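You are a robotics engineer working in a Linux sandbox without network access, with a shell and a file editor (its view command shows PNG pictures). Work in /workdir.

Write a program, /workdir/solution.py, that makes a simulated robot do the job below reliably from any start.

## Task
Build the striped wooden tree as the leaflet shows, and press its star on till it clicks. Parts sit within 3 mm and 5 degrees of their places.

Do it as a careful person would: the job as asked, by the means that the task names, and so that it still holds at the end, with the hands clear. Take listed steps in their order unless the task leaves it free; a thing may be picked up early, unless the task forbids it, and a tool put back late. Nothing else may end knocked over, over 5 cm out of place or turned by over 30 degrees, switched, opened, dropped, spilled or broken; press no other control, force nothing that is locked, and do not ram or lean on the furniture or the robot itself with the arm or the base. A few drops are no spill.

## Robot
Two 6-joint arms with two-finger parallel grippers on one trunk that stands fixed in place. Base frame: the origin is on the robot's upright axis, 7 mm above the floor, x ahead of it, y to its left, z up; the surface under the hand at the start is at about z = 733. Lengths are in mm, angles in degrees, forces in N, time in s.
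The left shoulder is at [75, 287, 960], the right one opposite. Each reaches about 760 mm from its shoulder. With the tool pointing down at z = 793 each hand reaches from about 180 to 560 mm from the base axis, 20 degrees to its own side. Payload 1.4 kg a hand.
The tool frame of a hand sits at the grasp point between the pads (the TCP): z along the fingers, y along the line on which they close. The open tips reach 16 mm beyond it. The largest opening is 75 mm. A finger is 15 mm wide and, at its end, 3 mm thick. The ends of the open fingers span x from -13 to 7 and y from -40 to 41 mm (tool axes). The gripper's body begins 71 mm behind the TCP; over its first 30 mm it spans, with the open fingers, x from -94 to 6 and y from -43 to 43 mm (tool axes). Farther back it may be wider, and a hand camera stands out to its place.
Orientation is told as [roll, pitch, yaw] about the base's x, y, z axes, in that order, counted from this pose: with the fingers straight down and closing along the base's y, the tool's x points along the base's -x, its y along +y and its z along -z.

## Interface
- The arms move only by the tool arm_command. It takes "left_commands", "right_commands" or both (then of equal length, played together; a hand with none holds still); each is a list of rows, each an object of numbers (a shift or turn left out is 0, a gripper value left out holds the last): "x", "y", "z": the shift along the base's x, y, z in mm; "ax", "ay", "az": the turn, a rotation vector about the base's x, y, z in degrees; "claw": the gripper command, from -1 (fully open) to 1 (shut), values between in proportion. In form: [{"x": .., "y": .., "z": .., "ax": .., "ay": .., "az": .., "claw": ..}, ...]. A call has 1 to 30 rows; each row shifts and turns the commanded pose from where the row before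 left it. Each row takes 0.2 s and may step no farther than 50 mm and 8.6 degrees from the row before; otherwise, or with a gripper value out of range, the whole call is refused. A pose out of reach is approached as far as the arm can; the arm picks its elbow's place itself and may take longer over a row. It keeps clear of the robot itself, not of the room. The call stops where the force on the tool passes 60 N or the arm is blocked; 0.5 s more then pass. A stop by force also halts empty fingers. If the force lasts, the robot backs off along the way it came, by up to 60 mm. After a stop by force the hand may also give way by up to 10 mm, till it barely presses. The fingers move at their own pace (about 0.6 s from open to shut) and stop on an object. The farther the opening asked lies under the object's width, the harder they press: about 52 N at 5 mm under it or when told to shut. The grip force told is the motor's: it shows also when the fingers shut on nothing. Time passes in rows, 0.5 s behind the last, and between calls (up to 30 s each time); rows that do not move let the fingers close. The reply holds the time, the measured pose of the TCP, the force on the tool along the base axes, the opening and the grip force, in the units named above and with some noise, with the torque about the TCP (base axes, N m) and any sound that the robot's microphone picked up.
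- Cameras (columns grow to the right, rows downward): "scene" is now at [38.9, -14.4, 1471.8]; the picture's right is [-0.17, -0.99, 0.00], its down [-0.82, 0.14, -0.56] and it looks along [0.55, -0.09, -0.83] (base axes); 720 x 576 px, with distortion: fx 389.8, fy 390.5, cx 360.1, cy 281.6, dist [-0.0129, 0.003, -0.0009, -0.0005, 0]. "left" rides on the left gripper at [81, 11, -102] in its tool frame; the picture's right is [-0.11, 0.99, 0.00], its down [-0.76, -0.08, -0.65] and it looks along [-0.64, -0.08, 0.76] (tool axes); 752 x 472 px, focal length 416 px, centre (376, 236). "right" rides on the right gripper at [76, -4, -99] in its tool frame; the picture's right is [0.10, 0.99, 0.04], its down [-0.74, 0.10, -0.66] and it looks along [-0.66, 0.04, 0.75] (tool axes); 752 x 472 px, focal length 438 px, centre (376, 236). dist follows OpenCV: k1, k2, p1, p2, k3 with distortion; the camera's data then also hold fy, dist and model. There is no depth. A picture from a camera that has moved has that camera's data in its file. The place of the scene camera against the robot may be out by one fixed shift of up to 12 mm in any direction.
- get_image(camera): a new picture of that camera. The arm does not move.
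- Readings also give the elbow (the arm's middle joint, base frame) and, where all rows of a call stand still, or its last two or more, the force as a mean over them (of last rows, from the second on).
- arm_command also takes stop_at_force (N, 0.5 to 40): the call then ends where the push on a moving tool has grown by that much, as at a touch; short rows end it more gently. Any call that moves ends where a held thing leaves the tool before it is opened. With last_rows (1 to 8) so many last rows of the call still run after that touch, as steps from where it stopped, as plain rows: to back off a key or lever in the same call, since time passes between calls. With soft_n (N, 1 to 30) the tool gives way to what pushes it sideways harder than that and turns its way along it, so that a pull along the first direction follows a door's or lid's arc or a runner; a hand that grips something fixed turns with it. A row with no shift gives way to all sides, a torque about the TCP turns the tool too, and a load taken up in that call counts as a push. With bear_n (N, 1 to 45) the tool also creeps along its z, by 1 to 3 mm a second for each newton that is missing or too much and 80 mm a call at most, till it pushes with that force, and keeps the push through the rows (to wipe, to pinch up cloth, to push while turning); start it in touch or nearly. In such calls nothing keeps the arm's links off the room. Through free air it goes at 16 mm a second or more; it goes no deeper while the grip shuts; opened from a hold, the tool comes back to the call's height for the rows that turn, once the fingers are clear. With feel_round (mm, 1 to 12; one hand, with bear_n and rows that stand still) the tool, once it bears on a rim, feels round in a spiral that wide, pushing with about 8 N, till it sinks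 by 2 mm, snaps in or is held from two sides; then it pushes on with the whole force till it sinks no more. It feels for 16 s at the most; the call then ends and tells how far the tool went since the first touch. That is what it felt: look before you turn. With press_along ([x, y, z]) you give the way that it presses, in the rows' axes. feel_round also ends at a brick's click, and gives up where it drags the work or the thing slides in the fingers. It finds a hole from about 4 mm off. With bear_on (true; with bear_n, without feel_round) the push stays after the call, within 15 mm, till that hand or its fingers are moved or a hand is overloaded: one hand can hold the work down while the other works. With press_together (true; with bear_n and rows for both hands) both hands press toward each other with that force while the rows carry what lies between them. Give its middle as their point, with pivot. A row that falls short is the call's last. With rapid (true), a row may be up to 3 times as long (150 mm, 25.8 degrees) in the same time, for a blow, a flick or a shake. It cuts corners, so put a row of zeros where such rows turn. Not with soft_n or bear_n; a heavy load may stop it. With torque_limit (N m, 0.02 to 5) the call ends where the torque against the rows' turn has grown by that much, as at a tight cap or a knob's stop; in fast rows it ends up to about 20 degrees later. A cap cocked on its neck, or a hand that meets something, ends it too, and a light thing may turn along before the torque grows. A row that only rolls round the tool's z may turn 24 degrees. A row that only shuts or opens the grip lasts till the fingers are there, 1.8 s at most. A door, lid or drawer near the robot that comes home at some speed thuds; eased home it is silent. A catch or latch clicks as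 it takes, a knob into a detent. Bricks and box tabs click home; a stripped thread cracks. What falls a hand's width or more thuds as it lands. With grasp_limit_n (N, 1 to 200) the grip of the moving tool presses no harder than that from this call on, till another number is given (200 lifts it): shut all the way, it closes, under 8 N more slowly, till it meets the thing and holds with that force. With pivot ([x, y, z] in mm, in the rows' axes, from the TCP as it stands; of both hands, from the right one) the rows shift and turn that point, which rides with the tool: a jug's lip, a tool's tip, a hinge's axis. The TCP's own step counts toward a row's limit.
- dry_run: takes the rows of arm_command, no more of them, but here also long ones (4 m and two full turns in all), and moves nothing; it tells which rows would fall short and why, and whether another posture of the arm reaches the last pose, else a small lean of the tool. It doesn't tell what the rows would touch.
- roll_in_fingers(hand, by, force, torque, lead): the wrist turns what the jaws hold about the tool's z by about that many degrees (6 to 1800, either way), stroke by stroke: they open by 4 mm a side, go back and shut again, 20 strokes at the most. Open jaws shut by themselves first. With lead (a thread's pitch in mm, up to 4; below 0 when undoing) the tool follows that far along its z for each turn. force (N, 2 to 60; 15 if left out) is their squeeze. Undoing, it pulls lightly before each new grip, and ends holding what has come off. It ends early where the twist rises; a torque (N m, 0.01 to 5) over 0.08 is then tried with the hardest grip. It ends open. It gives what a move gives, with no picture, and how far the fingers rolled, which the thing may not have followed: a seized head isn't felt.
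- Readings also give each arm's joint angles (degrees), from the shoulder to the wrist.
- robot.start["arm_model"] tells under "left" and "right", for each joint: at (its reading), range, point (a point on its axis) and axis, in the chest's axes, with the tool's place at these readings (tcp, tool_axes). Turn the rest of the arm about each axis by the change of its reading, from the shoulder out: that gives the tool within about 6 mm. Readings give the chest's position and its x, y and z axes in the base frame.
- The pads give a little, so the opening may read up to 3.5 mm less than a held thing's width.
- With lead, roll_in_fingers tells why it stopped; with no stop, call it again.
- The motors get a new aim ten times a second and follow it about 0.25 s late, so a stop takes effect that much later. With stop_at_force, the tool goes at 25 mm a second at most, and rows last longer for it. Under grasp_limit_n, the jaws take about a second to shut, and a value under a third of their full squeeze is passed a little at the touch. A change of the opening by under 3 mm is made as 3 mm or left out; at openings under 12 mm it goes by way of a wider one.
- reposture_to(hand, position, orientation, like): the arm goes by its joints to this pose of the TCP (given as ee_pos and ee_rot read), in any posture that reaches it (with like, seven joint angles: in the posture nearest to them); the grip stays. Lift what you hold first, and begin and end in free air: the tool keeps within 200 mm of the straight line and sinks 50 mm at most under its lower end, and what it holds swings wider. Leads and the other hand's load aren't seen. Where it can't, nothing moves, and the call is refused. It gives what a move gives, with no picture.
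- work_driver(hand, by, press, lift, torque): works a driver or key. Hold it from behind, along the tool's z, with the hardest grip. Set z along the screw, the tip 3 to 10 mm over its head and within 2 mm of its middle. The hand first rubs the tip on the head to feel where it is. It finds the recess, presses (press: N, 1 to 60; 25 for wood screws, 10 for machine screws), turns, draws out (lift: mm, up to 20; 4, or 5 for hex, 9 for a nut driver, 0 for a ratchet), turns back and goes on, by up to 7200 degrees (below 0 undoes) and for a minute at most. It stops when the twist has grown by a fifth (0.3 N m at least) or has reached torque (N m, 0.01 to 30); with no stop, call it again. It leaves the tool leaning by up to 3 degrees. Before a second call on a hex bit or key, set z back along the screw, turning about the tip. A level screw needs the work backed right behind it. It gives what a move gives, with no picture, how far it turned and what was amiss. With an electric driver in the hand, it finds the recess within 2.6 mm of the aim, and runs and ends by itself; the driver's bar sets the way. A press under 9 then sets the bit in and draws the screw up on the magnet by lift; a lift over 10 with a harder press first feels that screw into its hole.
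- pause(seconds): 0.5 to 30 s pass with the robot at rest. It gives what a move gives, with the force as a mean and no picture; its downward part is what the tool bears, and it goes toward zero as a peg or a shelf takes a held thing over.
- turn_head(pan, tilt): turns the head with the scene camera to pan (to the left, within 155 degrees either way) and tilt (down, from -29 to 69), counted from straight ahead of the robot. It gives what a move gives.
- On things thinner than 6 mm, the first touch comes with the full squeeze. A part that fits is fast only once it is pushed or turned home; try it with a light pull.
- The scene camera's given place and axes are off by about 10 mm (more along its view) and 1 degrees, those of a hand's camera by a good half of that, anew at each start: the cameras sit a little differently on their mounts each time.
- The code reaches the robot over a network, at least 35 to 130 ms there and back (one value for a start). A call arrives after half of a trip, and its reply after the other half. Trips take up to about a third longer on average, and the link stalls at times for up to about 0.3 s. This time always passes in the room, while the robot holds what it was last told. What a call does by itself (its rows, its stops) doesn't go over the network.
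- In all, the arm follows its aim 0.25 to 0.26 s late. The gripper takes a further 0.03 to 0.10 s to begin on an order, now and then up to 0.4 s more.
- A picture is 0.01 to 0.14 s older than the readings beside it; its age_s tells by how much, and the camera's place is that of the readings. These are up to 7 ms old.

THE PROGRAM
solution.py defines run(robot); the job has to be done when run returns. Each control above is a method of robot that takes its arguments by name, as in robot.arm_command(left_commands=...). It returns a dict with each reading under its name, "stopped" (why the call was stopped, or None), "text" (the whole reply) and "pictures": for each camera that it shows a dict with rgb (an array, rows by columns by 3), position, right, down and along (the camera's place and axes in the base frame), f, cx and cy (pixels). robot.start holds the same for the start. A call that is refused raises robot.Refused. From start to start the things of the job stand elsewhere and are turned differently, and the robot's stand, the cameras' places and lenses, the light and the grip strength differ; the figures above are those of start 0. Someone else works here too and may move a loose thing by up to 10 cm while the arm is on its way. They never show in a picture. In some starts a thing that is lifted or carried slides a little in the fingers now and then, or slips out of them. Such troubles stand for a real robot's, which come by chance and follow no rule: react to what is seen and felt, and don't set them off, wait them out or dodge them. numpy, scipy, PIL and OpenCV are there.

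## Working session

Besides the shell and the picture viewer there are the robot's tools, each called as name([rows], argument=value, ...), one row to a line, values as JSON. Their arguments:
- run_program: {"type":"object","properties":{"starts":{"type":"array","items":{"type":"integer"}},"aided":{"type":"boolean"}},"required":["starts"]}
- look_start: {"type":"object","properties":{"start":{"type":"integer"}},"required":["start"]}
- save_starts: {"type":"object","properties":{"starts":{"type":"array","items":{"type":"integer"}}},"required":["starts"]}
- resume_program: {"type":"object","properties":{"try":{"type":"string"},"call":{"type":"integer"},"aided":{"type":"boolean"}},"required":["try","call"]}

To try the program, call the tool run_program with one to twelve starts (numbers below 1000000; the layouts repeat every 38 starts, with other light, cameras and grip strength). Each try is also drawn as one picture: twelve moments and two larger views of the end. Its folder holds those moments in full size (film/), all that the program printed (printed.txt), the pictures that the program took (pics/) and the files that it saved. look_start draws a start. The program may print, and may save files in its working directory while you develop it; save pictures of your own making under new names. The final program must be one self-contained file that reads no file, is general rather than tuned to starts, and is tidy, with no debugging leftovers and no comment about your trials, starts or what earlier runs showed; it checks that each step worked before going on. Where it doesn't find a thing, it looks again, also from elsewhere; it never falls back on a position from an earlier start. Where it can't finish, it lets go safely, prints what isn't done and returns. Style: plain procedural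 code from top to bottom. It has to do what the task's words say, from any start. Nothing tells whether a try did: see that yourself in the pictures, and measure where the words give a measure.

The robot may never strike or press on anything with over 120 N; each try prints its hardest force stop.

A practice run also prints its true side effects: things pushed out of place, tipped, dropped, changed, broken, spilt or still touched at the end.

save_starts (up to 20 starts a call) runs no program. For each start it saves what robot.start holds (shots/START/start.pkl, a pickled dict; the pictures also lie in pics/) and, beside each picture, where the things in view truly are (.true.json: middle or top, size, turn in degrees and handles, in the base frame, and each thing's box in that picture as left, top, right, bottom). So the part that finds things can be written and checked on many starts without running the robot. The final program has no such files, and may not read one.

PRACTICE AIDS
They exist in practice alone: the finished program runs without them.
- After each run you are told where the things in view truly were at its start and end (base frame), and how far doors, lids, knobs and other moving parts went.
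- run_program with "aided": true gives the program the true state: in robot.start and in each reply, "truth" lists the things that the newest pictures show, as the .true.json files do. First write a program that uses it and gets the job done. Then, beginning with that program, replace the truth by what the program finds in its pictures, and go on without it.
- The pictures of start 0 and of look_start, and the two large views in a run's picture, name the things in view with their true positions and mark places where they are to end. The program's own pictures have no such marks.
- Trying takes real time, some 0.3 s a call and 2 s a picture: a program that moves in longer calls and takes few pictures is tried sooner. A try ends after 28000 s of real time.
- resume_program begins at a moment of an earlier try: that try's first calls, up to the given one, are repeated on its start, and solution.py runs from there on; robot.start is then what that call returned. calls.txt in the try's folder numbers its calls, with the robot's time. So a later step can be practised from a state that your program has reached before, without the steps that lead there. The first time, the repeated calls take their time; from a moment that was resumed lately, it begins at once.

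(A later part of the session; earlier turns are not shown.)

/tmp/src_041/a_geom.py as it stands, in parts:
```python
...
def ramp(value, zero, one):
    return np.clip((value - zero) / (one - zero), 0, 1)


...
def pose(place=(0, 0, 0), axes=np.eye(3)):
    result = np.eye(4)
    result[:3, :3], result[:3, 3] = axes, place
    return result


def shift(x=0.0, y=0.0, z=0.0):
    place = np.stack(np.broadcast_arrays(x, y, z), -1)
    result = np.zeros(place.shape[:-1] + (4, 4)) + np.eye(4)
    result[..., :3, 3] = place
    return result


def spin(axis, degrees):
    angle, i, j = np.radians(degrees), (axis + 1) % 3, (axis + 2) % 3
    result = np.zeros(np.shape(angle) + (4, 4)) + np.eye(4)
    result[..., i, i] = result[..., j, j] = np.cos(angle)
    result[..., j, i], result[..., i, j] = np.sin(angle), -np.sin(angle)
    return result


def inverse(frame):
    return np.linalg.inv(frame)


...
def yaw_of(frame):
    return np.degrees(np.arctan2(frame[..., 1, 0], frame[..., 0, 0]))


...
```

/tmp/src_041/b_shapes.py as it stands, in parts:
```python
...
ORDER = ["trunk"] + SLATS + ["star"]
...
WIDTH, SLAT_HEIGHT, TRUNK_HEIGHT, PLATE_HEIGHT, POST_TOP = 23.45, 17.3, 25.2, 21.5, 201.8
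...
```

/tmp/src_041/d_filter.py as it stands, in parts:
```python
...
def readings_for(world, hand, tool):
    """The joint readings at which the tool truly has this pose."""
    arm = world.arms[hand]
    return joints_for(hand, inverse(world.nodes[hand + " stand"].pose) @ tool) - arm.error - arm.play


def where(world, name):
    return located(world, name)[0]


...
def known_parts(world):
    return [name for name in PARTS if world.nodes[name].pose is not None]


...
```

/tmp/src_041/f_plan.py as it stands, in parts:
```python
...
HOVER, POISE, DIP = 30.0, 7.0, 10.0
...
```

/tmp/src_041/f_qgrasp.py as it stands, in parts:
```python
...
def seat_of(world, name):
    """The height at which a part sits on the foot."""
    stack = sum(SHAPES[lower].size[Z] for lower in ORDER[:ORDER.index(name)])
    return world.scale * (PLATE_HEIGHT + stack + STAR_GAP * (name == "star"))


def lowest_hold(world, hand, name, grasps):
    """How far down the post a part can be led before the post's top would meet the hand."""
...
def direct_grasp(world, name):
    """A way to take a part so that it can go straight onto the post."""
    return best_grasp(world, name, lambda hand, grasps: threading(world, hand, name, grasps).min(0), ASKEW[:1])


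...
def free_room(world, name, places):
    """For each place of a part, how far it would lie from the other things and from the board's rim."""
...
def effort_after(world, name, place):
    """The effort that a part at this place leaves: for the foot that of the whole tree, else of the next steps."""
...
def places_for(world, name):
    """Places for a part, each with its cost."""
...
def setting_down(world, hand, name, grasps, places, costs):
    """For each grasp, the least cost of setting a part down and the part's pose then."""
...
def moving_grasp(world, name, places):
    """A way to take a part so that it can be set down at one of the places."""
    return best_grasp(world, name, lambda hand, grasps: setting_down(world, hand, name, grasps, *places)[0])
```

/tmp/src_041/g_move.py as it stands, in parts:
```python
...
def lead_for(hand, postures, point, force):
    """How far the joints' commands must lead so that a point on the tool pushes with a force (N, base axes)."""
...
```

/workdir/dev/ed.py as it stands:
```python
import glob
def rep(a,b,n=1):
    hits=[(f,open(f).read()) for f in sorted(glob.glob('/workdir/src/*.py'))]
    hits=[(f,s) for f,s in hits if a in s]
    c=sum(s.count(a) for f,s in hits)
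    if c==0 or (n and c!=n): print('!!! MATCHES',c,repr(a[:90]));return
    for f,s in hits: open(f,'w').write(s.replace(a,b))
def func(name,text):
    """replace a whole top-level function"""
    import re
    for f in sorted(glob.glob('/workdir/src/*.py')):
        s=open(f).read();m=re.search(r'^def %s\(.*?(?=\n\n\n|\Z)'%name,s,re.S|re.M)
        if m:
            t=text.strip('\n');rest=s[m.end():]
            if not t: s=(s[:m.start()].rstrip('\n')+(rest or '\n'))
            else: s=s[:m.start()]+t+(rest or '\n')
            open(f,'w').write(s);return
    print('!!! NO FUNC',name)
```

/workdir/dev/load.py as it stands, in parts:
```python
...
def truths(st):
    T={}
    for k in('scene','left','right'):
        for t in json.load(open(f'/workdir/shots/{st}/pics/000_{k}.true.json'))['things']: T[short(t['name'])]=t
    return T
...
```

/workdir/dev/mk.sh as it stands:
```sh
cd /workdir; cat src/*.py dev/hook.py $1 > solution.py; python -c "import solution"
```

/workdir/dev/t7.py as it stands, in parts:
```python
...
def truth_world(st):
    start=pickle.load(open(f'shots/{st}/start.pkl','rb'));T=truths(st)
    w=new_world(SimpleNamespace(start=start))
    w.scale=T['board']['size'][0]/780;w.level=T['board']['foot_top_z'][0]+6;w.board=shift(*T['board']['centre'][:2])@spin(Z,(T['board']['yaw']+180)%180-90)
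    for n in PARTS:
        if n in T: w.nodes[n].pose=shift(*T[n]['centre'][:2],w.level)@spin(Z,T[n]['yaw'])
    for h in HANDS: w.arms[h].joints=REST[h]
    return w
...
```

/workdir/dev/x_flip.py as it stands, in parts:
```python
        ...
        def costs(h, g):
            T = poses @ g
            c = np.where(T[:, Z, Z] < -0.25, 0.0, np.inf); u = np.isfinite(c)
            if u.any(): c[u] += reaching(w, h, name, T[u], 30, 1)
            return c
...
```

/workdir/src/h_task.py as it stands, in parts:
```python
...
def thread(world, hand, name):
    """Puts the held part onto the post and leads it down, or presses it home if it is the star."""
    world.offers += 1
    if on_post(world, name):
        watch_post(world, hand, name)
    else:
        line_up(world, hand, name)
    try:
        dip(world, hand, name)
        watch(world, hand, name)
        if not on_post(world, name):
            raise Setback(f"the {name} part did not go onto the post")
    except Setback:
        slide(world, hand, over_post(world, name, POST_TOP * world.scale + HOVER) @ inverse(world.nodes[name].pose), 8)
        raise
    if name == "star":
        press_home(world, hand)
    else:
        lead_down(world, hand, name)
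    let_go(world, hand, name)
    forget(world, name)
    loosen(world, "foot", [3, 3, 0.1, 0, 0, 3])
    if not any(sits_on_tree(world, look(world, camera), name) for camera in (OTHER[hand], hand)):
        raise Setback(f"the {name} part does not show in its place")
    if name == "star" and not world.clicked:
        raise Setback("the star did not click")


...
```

```bash
cd /workdir && cat src/c_arm.py src/g_move.py; cat dev/t35.py
```

```text
# ---------------------------------------------------------------- the arms' geometry

HANDS = ["left", "right"]
OTHER = {"left": "right", "right": "left"}
SHOULDER = {"left": np.array([60.0, 300, 960]), "right": np.array([60.0, -300, 960])}
# For each joint: its place on the link before, its axis, its sense and its reading when unturned.
CHAIN = [((0, 0, 0), Z, 1, 0), ((20, 0, 0), Y, 1, 0), ((0, 0, 264), Y, 1, 90),
         ((245, 0, 60), Y, 1, 90), ((0, 0, -74), X, -1, 90), ((0, 0, 0), Z, -1, 0)]
WRIST = np.array([-44, 0, -166.3])
DOWN = pose(axes=np.diag([-1.0, 1, -1]))
LOWEST, HIGHEST = np.array([-148, -88, 28, -88, 2, -118]), np.array([148, 118, 175, 88, 178, 118])
STIFFNESS = np.array([80, 80, 80, 10, 10, 10])  # N m for each radian
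PLATFORM = grid((-150, 150), (-420, 420), (798, 848))
MAST = grid((-150, 45), (-55, 55), (848, 1550))
ARM_BASE = grid((-50, 65), (-80, 80), (-112, 20))
WIDEST = 75.0
# Sections of a finger, from its root to its tip: z, least x, greatest x and thickness, in tool axes.
FINGER = np.array([[-71, -94, 6, 25], [-52, -90, 6, 25], [-34, -49, 6, 16.5],
                   [-12.5, -30, 6, 7.5], [9, -11, 6, 3.7], [15.5, -6, 6, 2.5]])


def links(hand, joints):
    """The frames of the six joints and of the tool, for one posture or for many."""
    frames = [shift(*SHOULDER[hand])]
    for i, (place, axis, sense, zero) in enumerate(CHAIN):
        frames.append(frames[-1] @ pose(place) @ spin(axis, sense * (joints[..., i] - zero)))
    return frames[1:] + [frames[-1] @ pose(WRIST) @ DOWN]


def joint_twists(frames):
    return np.array([sense * twists(frame)[:, 3 + axis] for frame, (_, axis, sense, _) in zip(frames, CHAIN)]).T


def joints_for(hand, tool):
    """The posture for a tool pose (or for many); out of reach, the elbow comes out beyond its limit."""
    wrist = tool[..., :3, 3] + tool[..., :3, :3] @ WRIST - SHOULDER[hand]
    swing = np.degrees(np.arctan2(wrist[..., Y], wrist[..., X]))
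    axes = spin(Z, -swing) @ tool @ DOWN
    pitch = np.arctan2(axes[..., 0, 2], axes[..., 2, 2])
    lean = np.arcsin(np.clip(axes[..., 1, 2], -1, 1))
    roll = np.arctan2(axes[..., 1, 0], axes[..., 1, 1])
    out, up = length(wrist[..., :2]) + 74 * np.sin(pitch) - 20, wrist[..., Z] + 74 * np.cos(pitch)
    upper, lower = 264, np.hypot(245, 60)
    bend = np.arccos(np.clip((out ** 2 + up ** 2 - upper ** 2 - lower ** 2) / (2 * upper * lower), -1, 1))
    shoulder = np.arctan2(out, up) - np.arctan2(lower * np.sin(bend), upper + lower * np.cos(bend))
    elbow = bend + np.arctan2(60, 245)
    return np.degrees(np.stack(
        [np.radians(swing), shoulder, elbow, pitch - shoulder - elbow + np.pi, np.pi / 2 + lean, -roll], -1))


def joint_room(joints):
    return np.minimum(joints - LOWEST, HIGHEST - joints).min(-1)


def row_of_balls(first, last, radius, count):
    return np.c_[np.linspace(first, last, count), np.full(count, radius)]


# Balls (x, y, z, radius) that cover the arm, each set with the number of the frame that carries it.
LINK_BALLS = [(1, row_of_balls((0, 0, 44), (0, 0, 264), 46, 6)),
              (2, row_of_balls((50, 0, 55), (245, 0, 60), 40, 6)),
              (3, row_of_balls((62, 0, -72), (0, 0, -65), 44, 3)),
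              (6, row_of_balls((-44, 0, -160), (-44, 0, -110), 36, 3))]
CAMERA_BALLS = row_of_balls((87, -7, -110), (87, 7, -110), 20, 2)
ROUGH_HAND = np.array([[-20, 0, -25, 50], [-44, -25, -75, 60], [-44, 25, -75, 60], [25, 0, -112, 25],
                       [78, 0, -105, 38]], float)


def link_balls(frames, on_tool):
    """Middles and radii of the balls on an arm's links, and of further ones on its tool."""
    sets = LINK_BALLS + [(6, on_tool)]
    return (np.concatenate([carried(frames[i], balls[:, :3]) for i, balls in sets], -2),
            np.concatenate([balls[:, 3] for _, balls in sets]))


def hand_balls(opening):
    """Small balls that cover the fingers, the gripper's body and the camera, in tool axes."""
    balls = []
    for z in np.linspace(14.5, -60, 11):
        low, high, thick = (np.interp(z, FINGER[:, 0], FINGER[:, i]) for i in (1, 2, 3))
        ys = opening / 2 + np.array([1, thick - 1])
        balls.append(grid(np.linspace(low + 1, high - 1, int((high - low) / 14) + 2), np.r_[ys, -ys], [z], [1]))
    balls.append(grid(np.linspace(-85, -3, 8), np.linspace(-33, 33, 7), [-72], [9]))
    balls.append(grid(np.linspace(-80, -8, 4), np.linspace(-30, 30, 3), [-84], [17]))
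    return np.vstack(balls + [row_of_balls((-10, 0, -115), (88, 0, -111), 8, 8), CAMERA_BALLS])


def hand_bodies(opening):
    """Convex pieces of the fingers and of the gripper's body, in tool axes."""
    bodies = [grid((-94, 6), (-43, 43), (-101, -71)), grid((-10, 6), (-opening / 2, 36 - opening / 2), (-71, -64))]
    for side in (-1, 1):
        sections = [grid((low, high), (side * opening / 2, side * (opening / 2 + thick)), [z])
                    for z, low, high, thick in FINGER]
        bodies += [np.vstack(pair) for pair in zip(sections, sections[1:])]
    return bodies


# ---------------------------------------------------------------- moving soft arms

# How far each joint trails its command while it slides, and how far a short push must lead to move it at all:
# the first row for falling angles, the second for rising ones. Both are learnt further on the way.
DRAG = np.array([[-0.4, -1.2, -1.0, -1.0, -1.0, -0.9], [0.4, 0.7, 0.6, 1.0, 1.0, 0.9]])
STICK = np.array([[-0.4, -1.6, -1.3, -1.0, -0.8, -0.6], [0.4, 1.3, 1.0, 1.0, 0.8, 0.6]])
PUSH_YIELD = np.array([0.55, 0.8, 0.8, 0.75, 0.75, 0.75])
JOINTS = np.arange(6)


def take_in(world, reply):
    world.reply = reply
    world.clicked |= world.offered == "star" and any(sound in str(reply.get("heard")) for sound in ("snap", "click"))
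    for hand, arm in world.arms.items():
        note_joints(world, hand, joints_for(hand, read_pose(reply, hand)))
        arm.opening = reply[hand + "_grip_width"]


def lead_for(hand, postures, point, force):
    """How far the joints' commands must lead so that a point on the tool pushes with a force (N, base axes)."""
    frames = links(hand, postures)
    place = (frames[-1] @ pose(point))[..., :3, 3]
    torques = [sense * (np.cross(frame[..., :3, axis], place - frame[..., :3, 3]) * force).sum(-1)
               for frame, (_, axis, sense, _) in zip(frames, CHAIN)]
    return np.degrees(np.stack(torques, -1) / 1000 / STIFFNESS)


def regain_aim(world, hand):
    """After a row fell short, the commanded pose is known only roughly; this sets it to the measured one."""
    arm, reply = world.arms[hand], world.reply
    with contextlib.suppress(world.robot.Refused):
        take_in(world, world.robot.reposture_to(hand=hand, position=reply[hand + "_ee_pos"],
                                                orientation=reply[hand + "_ee_rot"], like=reply[hand + "_joint angles"]))
        arm.aim, arm.adrift = read_pose(reply, hand), False


def off_platform(world, hand, tools):
    """Commanded poses, shifted ahead where their lead would bring them too near the robot's platform."""
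    balls = hand_balls(world.arms[hand].opening)
    gaps = box_gaps(carried(tools, balls[:, :3]), box_round(np.eye(4), PLATFORM)) - balls[:, 3]
    return shift(np.maximum(world.body_margin - 1 - gaps.min(1), 0)) @ tools


def send(world, hand, aims, opening=None):
    """Commands one posture to a row, bearing the weight of what is held. A call that ends early is a setback."""
    arm, aims, rows = world.arms[hand], np.array(aims), []
    if arm.adrift:
        regain_aim(world, hand)
    for name in [part for held in riders(world, hand) for part in [held] + riders(world, held)]:
        aims = aims + lead_for(hand, aims, seen_from(world, hand, name)[0][:3, 3], [0, 0, SHAPES[name].weight])
    for tool in off_platform(world, hand, links(hand, aims)[-1]):
        way, arm.aim = way_between(arm.aim, tool), tool
        count = int(max(length(way[:3]) / 48, length(way[3:]) / 8.3)) + 1
        rows += [dict(zip(("x", "y", "z", "ax", "ay", "az"), (way / count).tolist())) for _ in range(count)]
    if opening is not None:
        rows[0]["claw"] = float(np.clip(1 - 2 * opening / WIDEST, -1, 1))
    for first in range(0, len(rows), 30):
        take_in(world, world.robot.arm_command(**{hand + "_commands": rows[first:first + 30]}))
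        if world.reply["stopped"]:
            for each in HANDS:
                world.arms[each].aim = read_pose(world.reply, each)
            raise Setback(world.reply["stopped"].split(";")[0])
        if "out of reach" in world.reply["text"]:
            arm.aim, arm.adrift = read_pose(world.reply, hand), True
            world.body_margin += 3
            raise Setback(f"the {hand} arm fell short")


def slack(arm):
    """The command at which no joint is pulled either way."""
    return arm.joints + DRAG.mean(0)


def set_fingers(world, hand, opening):
    send(world, hand, [slack(world.arms[hand])] * 4, opening)


def glide(world, hand, postures, stride):
    """Moves through postures with a soft start and stop, leading each joint by its friction."""
    arm = world.arms[hand]
    postures = np.vstack([arm.joints, postures])
    gone = np.r_[0, np.cumsum(strides(postures[1:], postures[:-1]))]
    shares = (1 - np.cos(np.linspace(0, np.pi, int(gone[-1] / stride + gone[-1] ** 0.5 / 6) + 3))) / 2
    path = np.array([np.interp(shares * gone[-1], gone, angles) for angles in postures.T]).T
    ahead = path[np.minimum(np.arange(len(path) - 1) + 2, len(path) - 1)] - path[np.maximum(np.arange(len(path) - 1) - 1, 0)]
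    rising = (ahead > 0).astype(int)
    moving = ramp(abs(ahead), 0.02, 0.15)
    aims = path[1:] + moving * arm.drag[rising, JOINTS] + (1 - moving) * DRAG.mean(0)
    send(world, hand, np.vstack([aims, aims[-1]]))
    arm.drag[rising[-1], JOINTS] += 0.2 * np.clip(path[-1] - arm.joints, -0.6, 0.6) * (abs(path[-1] - path[0]) > 3)


def go(world, hand, goal, opening=None):
    """Brings an arm to a posture by a clear way."""
    if opening is not None and abs(world.arms[hand].opening - opening) > 3:
        set_fingers(world, hand, opening)
    if strides(world.arms[hand].joints, goal) > 15:
        for station in route(world, hand, goal):
            glide(world, hand, station, 35 if riders(world, hand) else 50)


def straight_line(world, hand, start, end):
    step = step_between(start, end)
    return readings_for(world, hand, np.array([nudged(start, step * share) for share in np.linspace(0.1, 1, 10)]))


def slide(world, hand, tool, stride=12, start=None):
    """Moves the tool along a straight line, from where it is unless told otherwise."""
    postures = straight_line(world, hand, where(world, hand) if start is None else start, tool)
    if joint_room(postures).min() < -1:
        raise Setback(f"the {hand} arm can't reach that far")
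    glide(world, hand, postures, stride)


def back_off(world, hand):
    """Lifts the open fingers away from a part, as straight as the joints allow."""
    postures = straight_line(world, hand, where(world, hand), backed_off(where(world, hand), 45))
    glide(world, hand, np.clip(postures, LOWEST + 2, HIGHEST - 2), 12)


def push_joints(world, hand, wanted):
    """Turns joints by small angles with one short push."""
    arm = world.arms[hand]
    before, rising, moving = arm.joints, (wanted > 0).astype(int), abs(wanted) > 0.04
    aim = np.where(moving, before + (STICK * arm.stickiness)[rising, JOINTS] + wanted / PUSH_YIELD, slack(arm))
    send(world, hand, [aim, aim, slack(arm) + wanted + 0.3 * moving * (DRAG - DRAG.mean(0))[rising, JOINTS]])
    if "leant on" in world.reply["text"]:
        raise Setback(f"the {hand} arm touches something")
    short = np.zeros((2, 6))
    short[rising, JOINTS] = moving * np.clip(before + wanted - arm.joints, -0.4, 0.4)
    arm.stickiness = np.clip(arm.stickiness + 0.6 * short / STICK, 0.3, 2.5)


def settle(world, hand, name, goal, tolerance):
    """Nudges the hand, or the part it holds, to a pose; the two big joints stick, so they are spared if possible."""
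    arm, tolerance = world.arms[hand], np.asarray(tolerance)
    stickiness = arm.stickiness
    for _ in range(10):
        frame = where(world, name)
        miss = way_between(frame, goal) / tolerance
        if abs(miss).max() < 1:
            return True
        effect = twists(pose(-frame[:3, 3])) @ joint_twists(true_links(world, hand, arm.joints))
        effect /= tolerance[:, None]
        for used in ([1, 0, 0, 1, 1, 1], [1, 1, 0, 1, 1, 1], [1, 0, 1, 1, 1, 1], [1] * 6):
            wanted = np.linalg.lstsq(np.vstack([effect * used, 0.15 * np.eye(6)]), np.pad(miss, (0, 6)), rcond=None)[0]
            if abs(miss - effect @ wanted).max() < 0.85:
                break
        push_joints(world, hand, np.clip(wanted, -3, 3))
    arm.stickiness = np.minimum(arm.stickiness, stickiness + 0.25)  # something other than friction may be in the way
    return False
import os; os.environ['OMP_NUM_THREADS']=os.environ['OPENBLAS_NUM_THREADS']='1'
__name__='x'
exec(open('/workdir/dev/t7.py').read())
LOG=[]
def pick(w,plan):
    g=grasps_for(w,plan.name); i=np.argmin([abs(step_between(x,plan.grasp)*[3,3,1,1,1,1]).sum() for x in g])
    PL.append(plan)
PL=[]
_bg=best_grasp
def put_down(w,hand,name,places):
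    G=grasps_for(w,name); d=np.array([length(step_between(x,PL[-1].grasp)) for x in G])
    c,P=setting_down(w,hand,name,G,*places); i=np.argmin(np.where(np.isfinite(c),d,np.inf)); p=P[i]
    faces=[np.eye(4),spin(X,90),spin(X,-90),spin(X,180),spin(Y,90),spin(Y,-90)]
    base=shift(*middle_of(w,name,p)[:2])@spin(Z,yaw_of(p))
    f=min(faces,key=lambda f:length(turn_of(inverse(base@f)@p)))
    if name=='trunk' and f[2,2]<-.5: f=np.eye(4)
    w.nodes[name].pose=base@lying(w,name,f); LOG.append('move-%s%.0f'%(name,tilt_of(f)))
def approach(*a): pass
def back_off(*a): pass
WAY=[]
def slide(w,h,t,s=0,start=None):
    if start is not None: WAY.append((t-start)[:3,3])
def forget(w,n): w.nodes[n].pose=pose(WAY[-1]*.7)@w.nodes[n].pose; LOG.append('drag')
seed=int(sys.argv[1]); rng=np.random.default_rng(seed); t0=time.time()
sts=[s for s in range(76) if all(k in truths(s) for k in PARTS+['board'])]
while time.time()-t0<float(sys.argv[2]):
    st=rng.choice(sts); w0=truth_world(st); w0.robot=None; w0.reply=None; w0.peg=inverse(w0.board)@where(w0,'star')
    try: move(w0,'foot',effort_after(w0,'foot',where(w0,'foot'))-10)
    except Setback: continue
    for rep in range(10):
        w=copy.deepcopy(w0); k=rng.integers(10); n=ORDER[k]; LOG.clear()
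        for m in ORDER[:k]: w.nodes[m].parent='foot'; w.nodes[m].pose=shift(z=seat_of(w,m))
        kind=rng.choice(['shift','drop']); f=0
        if kind=='shift' and n=='star': continue
        for _ in range(100):
            a=rng.uniform(0,7); d=np.array([np.cos(a),np.sin(a)])
            if kind=='shift': p=shift(*d*rng.uniform(40,100))@where(w,n)
            else:
                w.calibrated=True; F=faces_for(w,n); f=rng.integers(1,len(F)); u=rng.random()
                p=shift(*(u*where(w,n)+(1-u)*where(w,'foot'))[:2,3]+d*rng.uniform(0,80))@spin(Z,rng.uniform(0,360))@lying(w,n,F[f])
            g,rim=free_room(w,n,p[None])
            if g[0]>3 and (inverse(w.board)@p)[0,3]>-175 and carried(inverse(w.board)@p,SHAPES[n].corners)[:,0].max()<225: break
        else: continue
        w.nodes[n].pose=p; ok=False
        for it in range(8):
            if direct_grasp(w,n): ok=True;break
            try: make_way(w,n)
            except Setback as e: LOG.append('STUCK');break
        print('ok ' if ok else 'BAD',kind,f,st,n,p[:2,3].round(),round(float(yaw_of(p))),'foot',where(w,'foot')[:2,3].round(),'gap%.0f'%g[0],*LOG,flush=True)
        if not ok: pickle.dump((w,n),open('/workdir/dev/bad_%d_%s_%d.pkl'%(st,n,p[0,3]),'wb'))
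```

```bash
cd /workdir && python dev/t45.py '03[1-9]_*' '04*' | tail -42; ls dev/*.py | tr '\n' ' '; cat dev/t7.py | head -40
```

```text
031_start269 73 trunk joint 5 0.76 yield [0.71 0.7 ] skid [0.83 0.56] 5.0 off -1.3
031_start269 178 green joint 5 0.89 yield [0.72 0.69] skid [0.82 0.57] 6.0 off 0.6
031_start269 206 green joint 5 0.87 yield [0.72 0.7 ] skid [0.89 0.45] 7.0 off -0.2
031_start269 219 green joint 5 0.86 yield [0.72 0.7 ] skid [0.88 0.47] 8.0 off 0.1
031_start269 270 green joint 5 0.96 yield [0.76 0.65] skid [0.73 0.69] 5.0 off 0.3
031_start269 292 green joint 5 0.95 yield [0.75 0.66] skid [0.78 0.62] 4.0 off 0.1
031_start269 306 green joint 5 0.95 yield [0.75 0.66] skid [0.77 0.64] 10.0 off -0.3
031_start283 112 trunk joint 5 0.69 yield [0.83 0.55] skid [0.78 0.63] 6.0 off -0.3
037_start327 152 green joint 5 0.67 yield [0.74 0.67] skid [0.07 1.  ] 5.0 off 0.7
037_start327 180 green joint 5 0.67 yield [0.75 0.66] skid [0. 1.] 4.0 off -0.4
037_start327 582 blue joint 5 0.49 yield [0.93 0.38] skid [-0.52  0.85] 2.0 off 0.0
040_start351 497 star joint 4 0.58 yield [0.68 0.74] skid [-0.5  -0.86] 3.0 off -1.2
040_start354 120 green joint 5 0.75 yield [0.76 0.65] skid [0.89 0.46] 7.0 off -0.1
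040_start354 141 green joint 5 0.75 yield [0.77 0.64] skid [0.87 0.49] 8.0 off -0.6
040_start354 160 green joint 5 0.74 yield [0.77 0.64] skid [0.89 0.46] 9.0 off -0.9
040_start354 210 green joint 5 0.7 yield [0.75 0.67] skid [0.95 0.32] 11.0 off -0.1
040_start354 236 green joint 5 0.7 yield [0.76 0.65] skid [0.86 0.52] 9.0 off -0.7
040_start354 251 green joint 5 0.7 yield [0.75 0.66] skid [0.9  0.43] 9.0 off -0.3
040_start354 479 cream joint 5 0.65 yield [0.75 0.66] skid [ 1.   -0.03] 13.0 off -0.7
040_start355 298 cream joint 4 0.48 yield [0.47 0.88] skid [0.97 0.24] 13.0 off 0.7
041_start269 121 green joint 5 0.91 yield [0.76 0.65] skid [0.74 0.67] 9.0 off -1.1
041_start269 152 green joint 5 0.89 yield [0.75 0.66] skid [0.71 0.71] 9.0 off -1.3
041_start269 176 green joint 5 0.89 yield [0.76 0.66] skid [0.77 0.64] 13.0 off -2.8
041_start269 222 green joint 5 0.88 yield [0.72 0.69] skid [0.77 0.64] 14.0 off -1.8
440 [0.14 0.05]
j3 along -4.0..-1.2 n14 wig0.14 fail0.00 | -1.2..-0.8 n23 wig0.09 fail0.00 | -0.8..-0.4 n25 wig0.12 fail0.00 | -0.4..0.0 n12 wig0.00 fail0.00 | 0.0..4.0 n9 wig0.00 fail0.00
j3 soft 0.0..0.4 n83 wig0.08 fail0.00
j4 along -4.0..-1.2 n36 wig0.22 fail0.00 | -1.2..-0.8 n59 wig0.10 fail0.02 | -0.8..-0.4 n75 wig0.13 fail0.00 | -0.4..0.0 n35 wig0.11 fail0.00 | 0.0..4.0 n13 wig0.15 fail0.08
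j4 soft 0.0..0.4 n42 wig0.07 fail0.00 | 0.4..0.6 n92 wig0.13 fail0.02 | 0.6..0.8 n62 wig0.21 fail0.00 | 0.8..1.0 n22 wig0.09 fail0.00
j5 along -4.0..-1.2 n14 wig0.29 fail0.29 | -1.2..-0.8 n16 wig0.19 fail0.12 | -0.8..-0.4 n21 wig0.33 fail0.14 | -0.4..0.0 n49 wig0.18 fail0.14 | 0.0..4.0 n39 wig0.08 fail0.15
j5 soft 0.0..0.4 n19 wig0.05 fail0.00 | 0.4..0.6 n42 wig0.07 fail0.02 | 0.6..0.8 n54 wig0.31 fail0.20 | 0.8..1.0 n24 wig0.21 fail0.42
across 0.0..0.3 n145 wig0.11 fail0.02 | 0.3..0.6 n106 wig0.10 fail0.01 | 0.6..1.0 n134 wig0.19 fail0.07 | 1.0..4.0 n55 wig0.18 fail0.18
dev/aims.py dev/arm.py dev/ba.py dev/c1.py dev/col0.py dev/col1.py dev/crop.py dev/ed.py dev/fing.py dev/fing2.py dev/fits.py dev/hook.py dev/joints.py dev/joints2.py dev/k0.py dev/k1.py dev/kin.py dev/lib0.py dev/lib1.py dev/load.py dev/mont.py dev/probe.py dev/raw.py dev/replay.py dev/shapes0.py dev/survey.py dev/t1.py dev/t10.py dev/t11.py dev/t12.py dev/t13.py dev/t14.py dev/t15.py dev/t16.py dev/t17.py dev/t18.py dev/t19.py dev/t2.py dev/t20.py dev/t21.py dev/t22.py dev/t23.py dev/t24.py dev/t25.py dev/t26.py dev/t27.py dev/t28.py dev/t29.py dev/t3.py dev/t30.py dev/t31.py dev/t32.py dev/t33.py dev/t34.py dev/t35.py dev/t36.py dev/t37.py dev/t38.py dev/t39.py dev/t4.py dev/t40.py dev/t41.py dev/t42.py dev/t43.py dev/t44.py dev/t45.py dev/t5.py dev/t6.py dev/t7.py dev/t9.py dev/trace.py dev/vis0.py dev/x_cam.py dev/x_drop.py dev/x_ease.py dev/x_flip.py dev/x_press.py dev/x_resync.py dev/x_wig.py exec(open('/workdir/dev/load.py').read())
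def truth_world(st):
    start=pickle.load(open(f'shots/{st}/start.pkl','rb'));T=truths(st)
    w=new_world(SimpleNamespace(start=start))
    w.scale=T['board']['size'][0]/780;w.level=T['board']['foot_top_z'][0]+6;w.board=shift(*T['board']['centre'][:2])@spin(Z,(T['board']['yaw']+180)%180-90)
    for n in PARTS:
        if n in T: w.nodes[n].pose=shift(*T[n]['centre'][:2],w.level)@spin(Z,T[n]['yaw'])
    for h in HANDS: w.arms[h].joints=REST[h]
    return w
if __name__=='__main__':
  for st in list(map(int,sys.argv[1:])) or [s for s in range(38) if "board" in truths(s)]:
    if 'board' not in truths(st): continue
    w=truth_world(st);t0=time.time()
    if 'foot' not in known_parts(w): continue
    w.peg=inverse(w.board)@where(w,'star') if 'star' in known_parts(w) else None;now=effort_after(w,'foot',where(w,'foot'))
    P=places_for(w,'foot');g=moving_grasp(w,'foot',P)
    msg='%2d now %3.0f '%(st,now)
    if g and g.cost<now:
        S=setting_down(w,g.hand,'foot',g.grasp[None],*P)[1]
        msg+='->%3.0f (%3.0f,%3.0f,%3.0f)g%2.0f'%(g.cost,*S[0][:2,3],yaw_of(S[0]),free_room(w,'foot',S[:1])[0][0]);w.nodes['foot'].pose=S[0]
    else: msg+='stay' if g else 'STUCK'
    for n in ORDER:
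        if n in known_parts(w):
            g=direct_grasp(w,n)
            if g is None:
                P=places_for(w,n);g=moving_grasp(w,n,P)
                msg+=' %s(%.0f,%.0f,%.0f)'%(n,*where(w,n)[:2,3],yaw_of(where(w,n)))+(':%.0f t%.0f l%.0f'%(g.cost,np.degrees(np.arcsin(abs(g.grasp[:2,1]).min())),np.degrees(np.arcsin(g.grasp[2,1]))) if g else ':***')
            elif (fall:=lowest_hold(w,g.hand,n,g.grasp)-seat_of(w,n))>30 or n=='trunk': msg+=' [%s t%.0f f%.0f]'%(n,np.degrees(np.arcsin(-g.grasp[2,0])),fall)
        w.nodes[n].parent='foot';w.nodes[n].pose=shift(z=seat_of(w,n))
    print(msg,'%.0fs'%(time.time()-t0),flush=True)
```

```bash
cd /workdir && cat > dev/t46.py <<'EOF'
import os; os.environ['OMP_NUM_THREADS']=os.environ['OPENBLAS_NUM_THREADS']='1'
__name__='x'
exec(open('/workdir/dev/t7.py').read())
K=float(sys.argv[1])
_th=threading
def lever(world,hand,grasps,way):
    P=readings_for(world,hand,where(world,'foot')@shift(z=POST_TOP*world.scale+HOVER)@spin(Z,180*way)@grasps)
    return abs(lead_for(hand,P,inverse(grasps)[:,:3,3],(0,0,1))[:,4])
def threading(world,hand,name,grasps):
    c=_th(world,hand,name,grasps)
    if K: c=c+np.array([K*ramp(lever(world,hand,grasps,w),0.4,0.8) for w in (0,1)])
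    return c
A=[];mv=0;ind=0
for st in [s for s in range(38) if all(k in truths(s) for k in ['board','foot'])]:
    w=truth_world(st); w.peg=inverse(w.board)@where(w,'star') if 'star' in known_parts(w) else None
    now=effort_after(w,'foot',where(w,'foot')); P=places_for(w,'foot'); g=moving_grasp(w,'foot',P)
    msg='%2d now %3.0f '%(st,now)
    if g and g.cost<now-10:
        S=setting_down(w,g.hand,'foot',g.grasp[None],*P)[1]; w.nodes['foot'].pose=S[0]; msg+='->%3.0f'%g.cost; mv+=1
    else: msg+='stay '
    f=where(w,'foot'); msg+=' (%3.0f,%4.0f,%4.0f) gap %3.0f |'%(*f[:2,3],yaw_of(f),free_room(w,'foot',f[None])[0][0])
    for n in ORDER:
        if n in known_parts(w):
            g=direct_grasp(w,n)
            if g is None: msg+='  -  '; ind+=1
            else:
                l=lever(w,g.hand,g.grasp[None],threading(w,g.hand,n,g.grasp[None]).argmin())[0]; fall=lowest_hold(w,g.hand,n,g.grasp)-seat_of(w,n)
                A.append((l,fall)); msg+=' %s%.1f'%(g.hand[0],l)
        w.nodes[n].parent='foot';w.nodes[n].pose=shift(z=seat_of(w,n))
    print(msg,flush=True)
A=np.array(A); print('K',K,'moves',mv,'indirect',ind,'lever>.6',(A[:,0]>.6).sum(),'>.75',(A[:,0]>.75).sum(),'of',len(A),'fall mean',A[:,1].mean(),'>60',(A[:,1]>60).sum())
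EOF
(timeout 560 python dev/t46.py 0 > /tmp/k0.txt 2>&1 &  timeout 560 python dev/t46.py 4 > /tmp/k4.txt 2>&1; wait); paste -d'\n' /tmp/k0.txt /tmp/k4.txt | cut -c1-110
```

```text
 0 now  29 -> 11 (470, -20, 180) gap  34 | l0.4 l0.5 r0.3 r0.4 r0.4 l0.4 r0.2 l0.3 r0.3 r0.2
Traceback (most recent call last):
  File "/workdir/dev/t46.py", line 16, in <module>
 2 now  61 -> 31 (490, -40,-168) gap  17 | l0.3 r0.2  -   r0.2 r0.1 l0.3 r0.1 l0.5 r0.2 r0.1
  File "/workdir/src/f_qgrasp.py", line 201, in effort_after
 4 now  83 -> 30 (420, 120,-168) gap  10 | r0.4 l0.5 l0.6  -   l0.3 l0.2 r0.3 l0.1 r0.3 l0.2
  File "/workdir/src/f_qgrasp.py", line 151, in effort
 7 now  35 -> 11 (400,  60,   0) gap  27 | l0.7 l0.4 r0.5 l0.0 l0.4 l0.2 r0.2 l0.1 r0.4 l0.1
  File "/workdir/src/f_qgrasp.py", line 146, in direct_grasp
10 now  31 stay  (246, -31,  -7) gap  17 | l0.4 l0.2  -   r0.1 r0.2 l0.2 r0.0 l0.1 r0.1 r0.2
    return best_grasp(world, name, lambda hand, grasps: threading(world, hand, name, grasps).min(0), ASKEW[:1]
11 now  23 ->  8 (410, -90,   0) gap  54 | r0.5 r0.4 r0.4 r0.2 r0.3 l0.5 r0.0 r0.1 r0.1 r0.1
  File "/workdir/src/f_qgrasp.py", line 124, in best_grasp
12 now  47 -> 30 (380, 120,  36) gap  39 | l0.5 l0.8 l0.8 l0.3 l0.8 l0.5 r0.2  -   r0.1 l0.3
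    after = {hand: onward(hand, grasps) for hand in HANDS}
13 now  31 -> 15 (400,  60, 180) gap  40 | l0.7 l0.3 r0.6 r0.6 l0.2 r0.5 r0.2 l0.0 r0.2 l0.1
                   ~~~~~~^^^^^^^^^^^^^^
14 now  31 ->  8 (470,  20,   0) gap  36 | r0.4 r0.5 l0.4 r0.4 l0.4 l0.3 r0.2 l0.3 r0.3 l0.3
  File "/workdir/src/f_qgrasp.py", line 146, in <lambda>
15 now  58 -> 28 (430, 120,   0) gap  15 | l0.6 l0.3 l0.3 l0.3 l0.3 l0.2 l0.1 l0.0  -   l0.0
    return best_grasp(world, name, lambda hand, grasps: threading(world, hand, name, grasps).min(0), ASKEW[:1]
16 now  65 -> 28 (450,   0, 180) gap  20 | r0.4  -   l0.3 l0.5 l0.4 l0.2 r0.3 l0.3 r0.3 r0.2
                                                        ~~~~~~~~~^^^^^^^^^^^^^^^^^^^^^^^^^^^
17 now  37 ->  8 (460,  70,  36) gap  18 | l0.7 l0.8 r0.1 r0.1 r0.1 l0.7 r0.0 l0.7 r0.0 l0.5
  File "/workdir/dev/t46.py", line 11, in threading
18 now  32 stay  (407, -42,-154) gap  33 | r0.0 r0.1 r0.1 r0.0 r0.1 r0.1 r0.0  -   r0.1 r0.0
    if K: c=c+np.array([K*ramp(lever(world,hand,grasps,w),0.4,0.8) for w in (0,1)])
19 now  10 stay  (474, 109,  18) gap  75 | l0.3 r0.3 l0.2 l0.6 l0.5 l0.2 r0.2 l0.2 r0.2 l0.2
                               ~~~~~^^^^^^^^^^^^^^^^^^^^^
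20 now  86 -> 37 (460,  70,  24) gap  26 | r0.2 l0.6 l0.3 r0.2 l0.9 l0.3 r0.2 l0.2  -   l0.4
  File "/workdir/dev/t46.py", line 8, in lever
21 now  69 -> 27 (480,   0,   0) gap  20 | l0.4 r0.6 l0.5  -   l0.4 l0.3 r0.3 l0.2 r0.3 r0.3
    return abs(lead_for(hand,P,inverse(grasps)[:,:3,3],(0,0,1))[:,4])
22 now  63 -> 25 (480,  60,  36) gap  18 | l0.2 r0.1 r0.0 l0.5 l0.6 l0.6 r0.0 l0.4 r0.0 r0.0
               ~~~~~~~~^^^^^^^^^^^^^^^^^^^^^^^^^^^^^^^^^^^^^^^^
23 now 142 -> 28 (480,  50,-144) gap  17 | l0.2 l0.7 r0.0 r0.0 r0.0 l0.4 r0.0 l0.5 r0.0 r0.0
  File "/workdir/src/g_move.py", line 24, in lead_for
24 now  80 -> 28 (430, -20,   0) gap  30 | r0.5 r0.4 r0.3 l0.4 l0.3 r0.4 r0.1  -   r0.3 r0.1
    place = (frames[-1] @ pose(point))[..., :3, 3]
26 now  42 -> 10 (510,-110, 180) gap  39 | l0.4 l0.5 r0.1 r0.3 l0.5 r0.0 r0.0 r0.1 r0.0 r0.0
                          ~~~~^^^^^^^
27 now  65 -> 16 (370, -10, 168) gap  13 | l0.2 r0.5 r0.9 r0.0 l0.1 l0.1 r0.1 l0.1 r0.1 r0.2
  File "/workdir/src/a_geom.py", line 45, in pose
28 now 139 -> 23 (440, 100,-144) gap  23 | l0.2 l0.9 r0.1 l0.7 r0.1 l0.7 r0.1 l0.3 r0.1 r0.1
    result[:3, :3], result[:3, 3] = axes, place
29 now  22 ->  7 (390,  20,-168) gap  47 | r0.3 r0.4 l1.0 r0.3 l0.4 l0.2 r0.2 l0.1 r0.1 r0.1
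                    ~~~~~~^^^^^^^
30 now  54 -> 14 (430, 120,-144) gap  22 | r0.1 r0.1 l0.8 r0.1 l0.8 r0.1 l0.3 l0.2 r0.1 l0.3
ValueError: could not broadcast input array from shape (144,3) into shape (3,)
31 now  56 -> 10 (400,   0, 180) gap  12 | r0.5 r0.5 r0.5 r0.5 l0.2 l0.2 r0.2 l0.2 r0.1 r0.2

32 now  57 -> 41 (410, -40, -36) gap  36 | r0.6 r0.5 r0.7  -   l0.0 r0.7 r0.3 l0.0 r0.7 r0.7

33 now 153 -> 32 (530, -60, -12) gap  22 | l0.2 l0.3 r0.6  -   r0.5 l0.3 r0.4 l0.2 r0.3 r0.3

34 now  62 -> 29 (390,-110, 144) gap  20 | r0.5 l0.2 r0.4 r0.8  -   l0.1 r0.0 r0.5 r0.4 r0.3

35 now 143 -> 13 (410,  30,-168) gap  21 | r0.5 r0.3 l0.9 r0.4 l0.6 l0.2 r0.3 l0.2 r0.2 r0.1

36 now  27 ->  8 (480,  70,   0) gap  23 | l0.6 r0.5 r0.6 r0.4 r0.5 l0.2 l0.2 l0.3 l0.2 l0.1

37 now  40 ->  9 (360,  80, 180) gap  23 | l0.7 l0.4 r0.5 r0.4 l0.3 l0.1 r0.3 l0.1 r0.3 l0.1

K 0.0 moves 33 indirect 15 lever>.6 41 >.75 16 of 355 fall mean 9.748899657429446 >60 13
```

```bash
cd /workdir && cat > /tmp/e.py <<'EOF'
exec(open('/workdir/dev/ed.py').read())
rep("    place = (frames[-1] @ pose(point))[..., :3, 3]\n","    place = (frames[-1] @ shift(*np.transpose(point)))[..., :3, 3]\n")
rep('''        if name == "star":
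            costs[way] += 0.6''','''        wrist_give = lead_for(hand, postures, inverse(grasps)[:, :3, 3], (0, 0, 1))[:, 4]
        costs[way] += 2 * ramp(abs(wrist_give), 0.45, 0.85)  # a wrist that gives sideways lets the part skid off the tip
        if name == "star":
            costs[way] += 0.6''')
EOF
python /tmp/e.py; timeout 560 python dev/t46.py 0 > /tmp/k4.txt 2>&1; cut -c1-110 /tmp/k4.txt
```

```text
 0 now  29 -> 11 (470, -20, 180) gap  34 | l0.4 l0.4 r0.3 r0.4 r0.4 l0.4 r0.2 l0.3 r0.3 r0.2
 1 now  33 stay  (393, -89, 158) gap  50 | r0.3 l0.3 r0.5 r0.4  -   l0.1 r0.5 r0.1 r0.1 r0.2
 2 now  61 -> 31 (490, -40,-168) gap  17 | l0.3 r0.2  -   r0.2 r0.1 l0.3 r0.1 l0.5 r0.2 r0.1
 3 now  28 ->  8 (440,  90,  36) gap  18 | l0.5 l0.6 r0.1 r0.1 r0.1 l0.3 r0.1 l0.3 l0.4 l0.4
 4 now  83 -> 30 (420, 120,-168) gap  10 | r0.4 l0.5 r0.4  -   l0.3 l0.2 r0.3 l0.1 r0.3 l0.2
 5 now  55 -> 13 (380,  20,   0) gap  33 | l0.4 r0.4 l0.5 r0.4 l0.3 l0.3 r0.2 l0.1 r0.1 r0.3
 6 now  75 -> 45 (320,  90, 180) gap  39 | r0.2 l0.2 r0.5 l0.5 l0.2 l0.2 l0.0 l0.0  -   r0.4
 7 now  36 -> 13 (400,  60,   0) gap  27 | l0.5 l0.4 r0.5 l0.0 l0.4 l0.2 r0.2 l0.1 r0.4 l0.1
 8 now 139 ->  6 (390,  50,   0) gap  36 | l0.4 l0.4 r0.4 r0.4 l0.3 l0.1 r0.3 l0.1 r0.2 r0.3
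 9 now  58 ->  9 (440,  40,   0) gap  33 | l0.3 l0.4 l0.4 r0.5 l0.1 l0.2 r0.3 l0.1 r0.3 l0.1
10 now  31 stay  (246, -31,  -7) gap  17 | l0.4 l0.2  -   r0.1 r0.2 l0.2 r0.0 l0.1 r0.1 r0.2
11 now  24 ->  9 (410, -90,   0) gap  54 | r0.4 r0.4 r0.4 r0.2 r0.3 l0.4 r0.0 r0.1 r0.1 r0.1
12 now  54 -> 35 (300, 120,  36) gap  48 | l0.5 l0.4 r0.2 l0.4 l0.6 l0.2 r0.1  -   r0.2 r0.1
13 now  31 -> 19 (360,  60, 180) gap  41 | l0.7 l0.3 r0.4 r0.4 l0.1 r0.6 r0.2 l0.0 r0.2 l0.2
14 now  31 ->  8 (470,  20,   0) gap  36 | r0.4 r0.5 l0.4 r0.4 l0.4 l0.3 r0.2 l0.3 r0.3 l0.3
15 now  59 -> 28 (430, 120,   0) gap  15 | r0.4 l0.3 l0.3 l0.3 l0.3 l0.2 l0.1 l0.0  -   l0.0
16 now  74 -> 28 (450,   0, 180) gap  20 | r0.4  -   l0.3 l0.4 l0.4 l0.2 r0.3 l0.3 r0.3 r0.2
17 now  39 -> 10 (430,  40,  12) gap  12 | l0.3 l0.5 r0.4 r0.3 l0.4 l0.1 r0.2 l0.1 r0.2 l0.2
18 now  32 stay  (407, -42,-154) gap  33 | r0.0 r0.1 r0.1 r0.0 r0.1 r0.1 r0.0  -   r0.1 r0.0
19 now  10 stay  (474, 109,  18) gap  75 | l0.3 r0.3 l0.2 r0.3 r0.3 l0.2 r0.2 l0.2 r0.2 l0.2
20 now  87 -> 37 (480,  40,   0) gap  25 | r0.3 l0.4 l0.2 r0.4 r0.5 l0.2 r0.4 l0.1  -   l0.2
21 now  69 -> 27 (480,   0,   0) gap  20 | l0.4 l0.4 l0.4  -   l0.4 l0.3 r0.3 l0.2 r0.3 r0.3
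22 now  63 -> 28 (480,  60,  36) gap  18 | l0.2 r0.1 r0.0 l0.5 l0.6 l0.3 r0.0 l0.4 r0.0 r0.0
23 now 142 -> 30 (490,  10,-168) gap  11 | l0.4 l0.3 r0.2 r0.1 r0.2 l0.4 r0.1 l0.4 r0.2 r0.2
24 now  80 -> 28 (430, -20,   0) gap  30 | r0.5 r0.4 r0.3 l0.4 l0.3 r0.4 r0.1  -   r0.3 r0.1
26 now  42 -> 11 (480, -90, -24) gap  14 | l0.2 l0.2 r0.2 r0.4 l0.2 r0.1 r0.1 l0.1 r0.0 r0.1
27 now  65 -> 18 (370, -10, 168) gap  13 | l0.2 r0.5 r0.4 r0.0 l0.1 l0.1 r0.1 l0.1 r0.1 r0.2
28 now 139 -> 23 (450,  80, 180) gap  37 | l0.1 l0.2 r0.2 l0.4 r0.4 l0.1 r0.3 l0.1 r0.4 r0.4
29 now  22 ->  8 (390,  20,-168) gap  47 | r0.3 r0.4 l0.4 r0.3 l0.4 l0.2 r0.2 l0.1 r0.1 r0.1
30 now  54 -> 18 (430, 120,-144) gap  22 | r0.1 r0.1 l0.6 r0.1 l0.6 r0.1 l0.3 l0.2 r0.1 l0.3
31 now  56 -> 11 (400,   0, 180) gap  12 | r0.5 r0.5 r0.5 r0.5 l0.2 l0.2 r0.2 l0.2 r0.1 r0.2
32 now  60 -> 49 (410, -40, -36) gap  36 | l0.1 l0.0 r0.5  -   l0.0 r0.6 r0.3 l0.0 r0.7 l0.0
33 now 153 -> 32 (530, -60, -12) gap  22 | l0.2 l0.3 r0.5  -   r0.4 l0.3 r0.4 l0.2 r0.3 r0.3
34 now  67 -> 30 (390,-110, 144) gap  20 | r0.5 l0.2 r0.4 l0.2  -   l0.1 r0.0 l0.1 r0.4 r0.3
35 now 143 -> 14 (410,  30,-168) gap  21 | r0.5 r0.3 l0.3 r0.4 l0.4 l0.2 r0.3 l0.2 r0.2 r0.1
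36 now  27 ->  9 (490,  30,   0) gap  38 | l0.3 r0.4 r0.4 r0.4 r0.5 l0.3 l0.2 l0.3 l0.3 l0.2
37 now  40 -> 10 (430,   0, 180) gap  40 | l0.2 l0.4 r0.5 r0.4 r0.3 r0.3 r0.2 r0.1 r0.3 r0.2
K 0.0 moves 33 indirect 15 lever>.6 5 >.75 0 of 355 fall mean 11.48776132904492 >60 20
```

```bash
cd /workdir && sh dev/mk.sh && rm -rf /tmp/src_042 && cp -r src /tmp/src_042 && awk 'length>122{print FILENAME": "FNR": "length}' src/*.py; ls runs/040_start349
```

```text
src/e_vision.py: 505: 124
src/e_vision.py: 508: 126
src/f_plan.py: 119: 123
src/f_qgrasp.py: 90: 125
src/f_qgrasp.py: 153: 124
src/g_move.py: 87: 125
calls.txt
film
film.png
out.txt
pics
printed.txt
rec.pkl
solution.py
```

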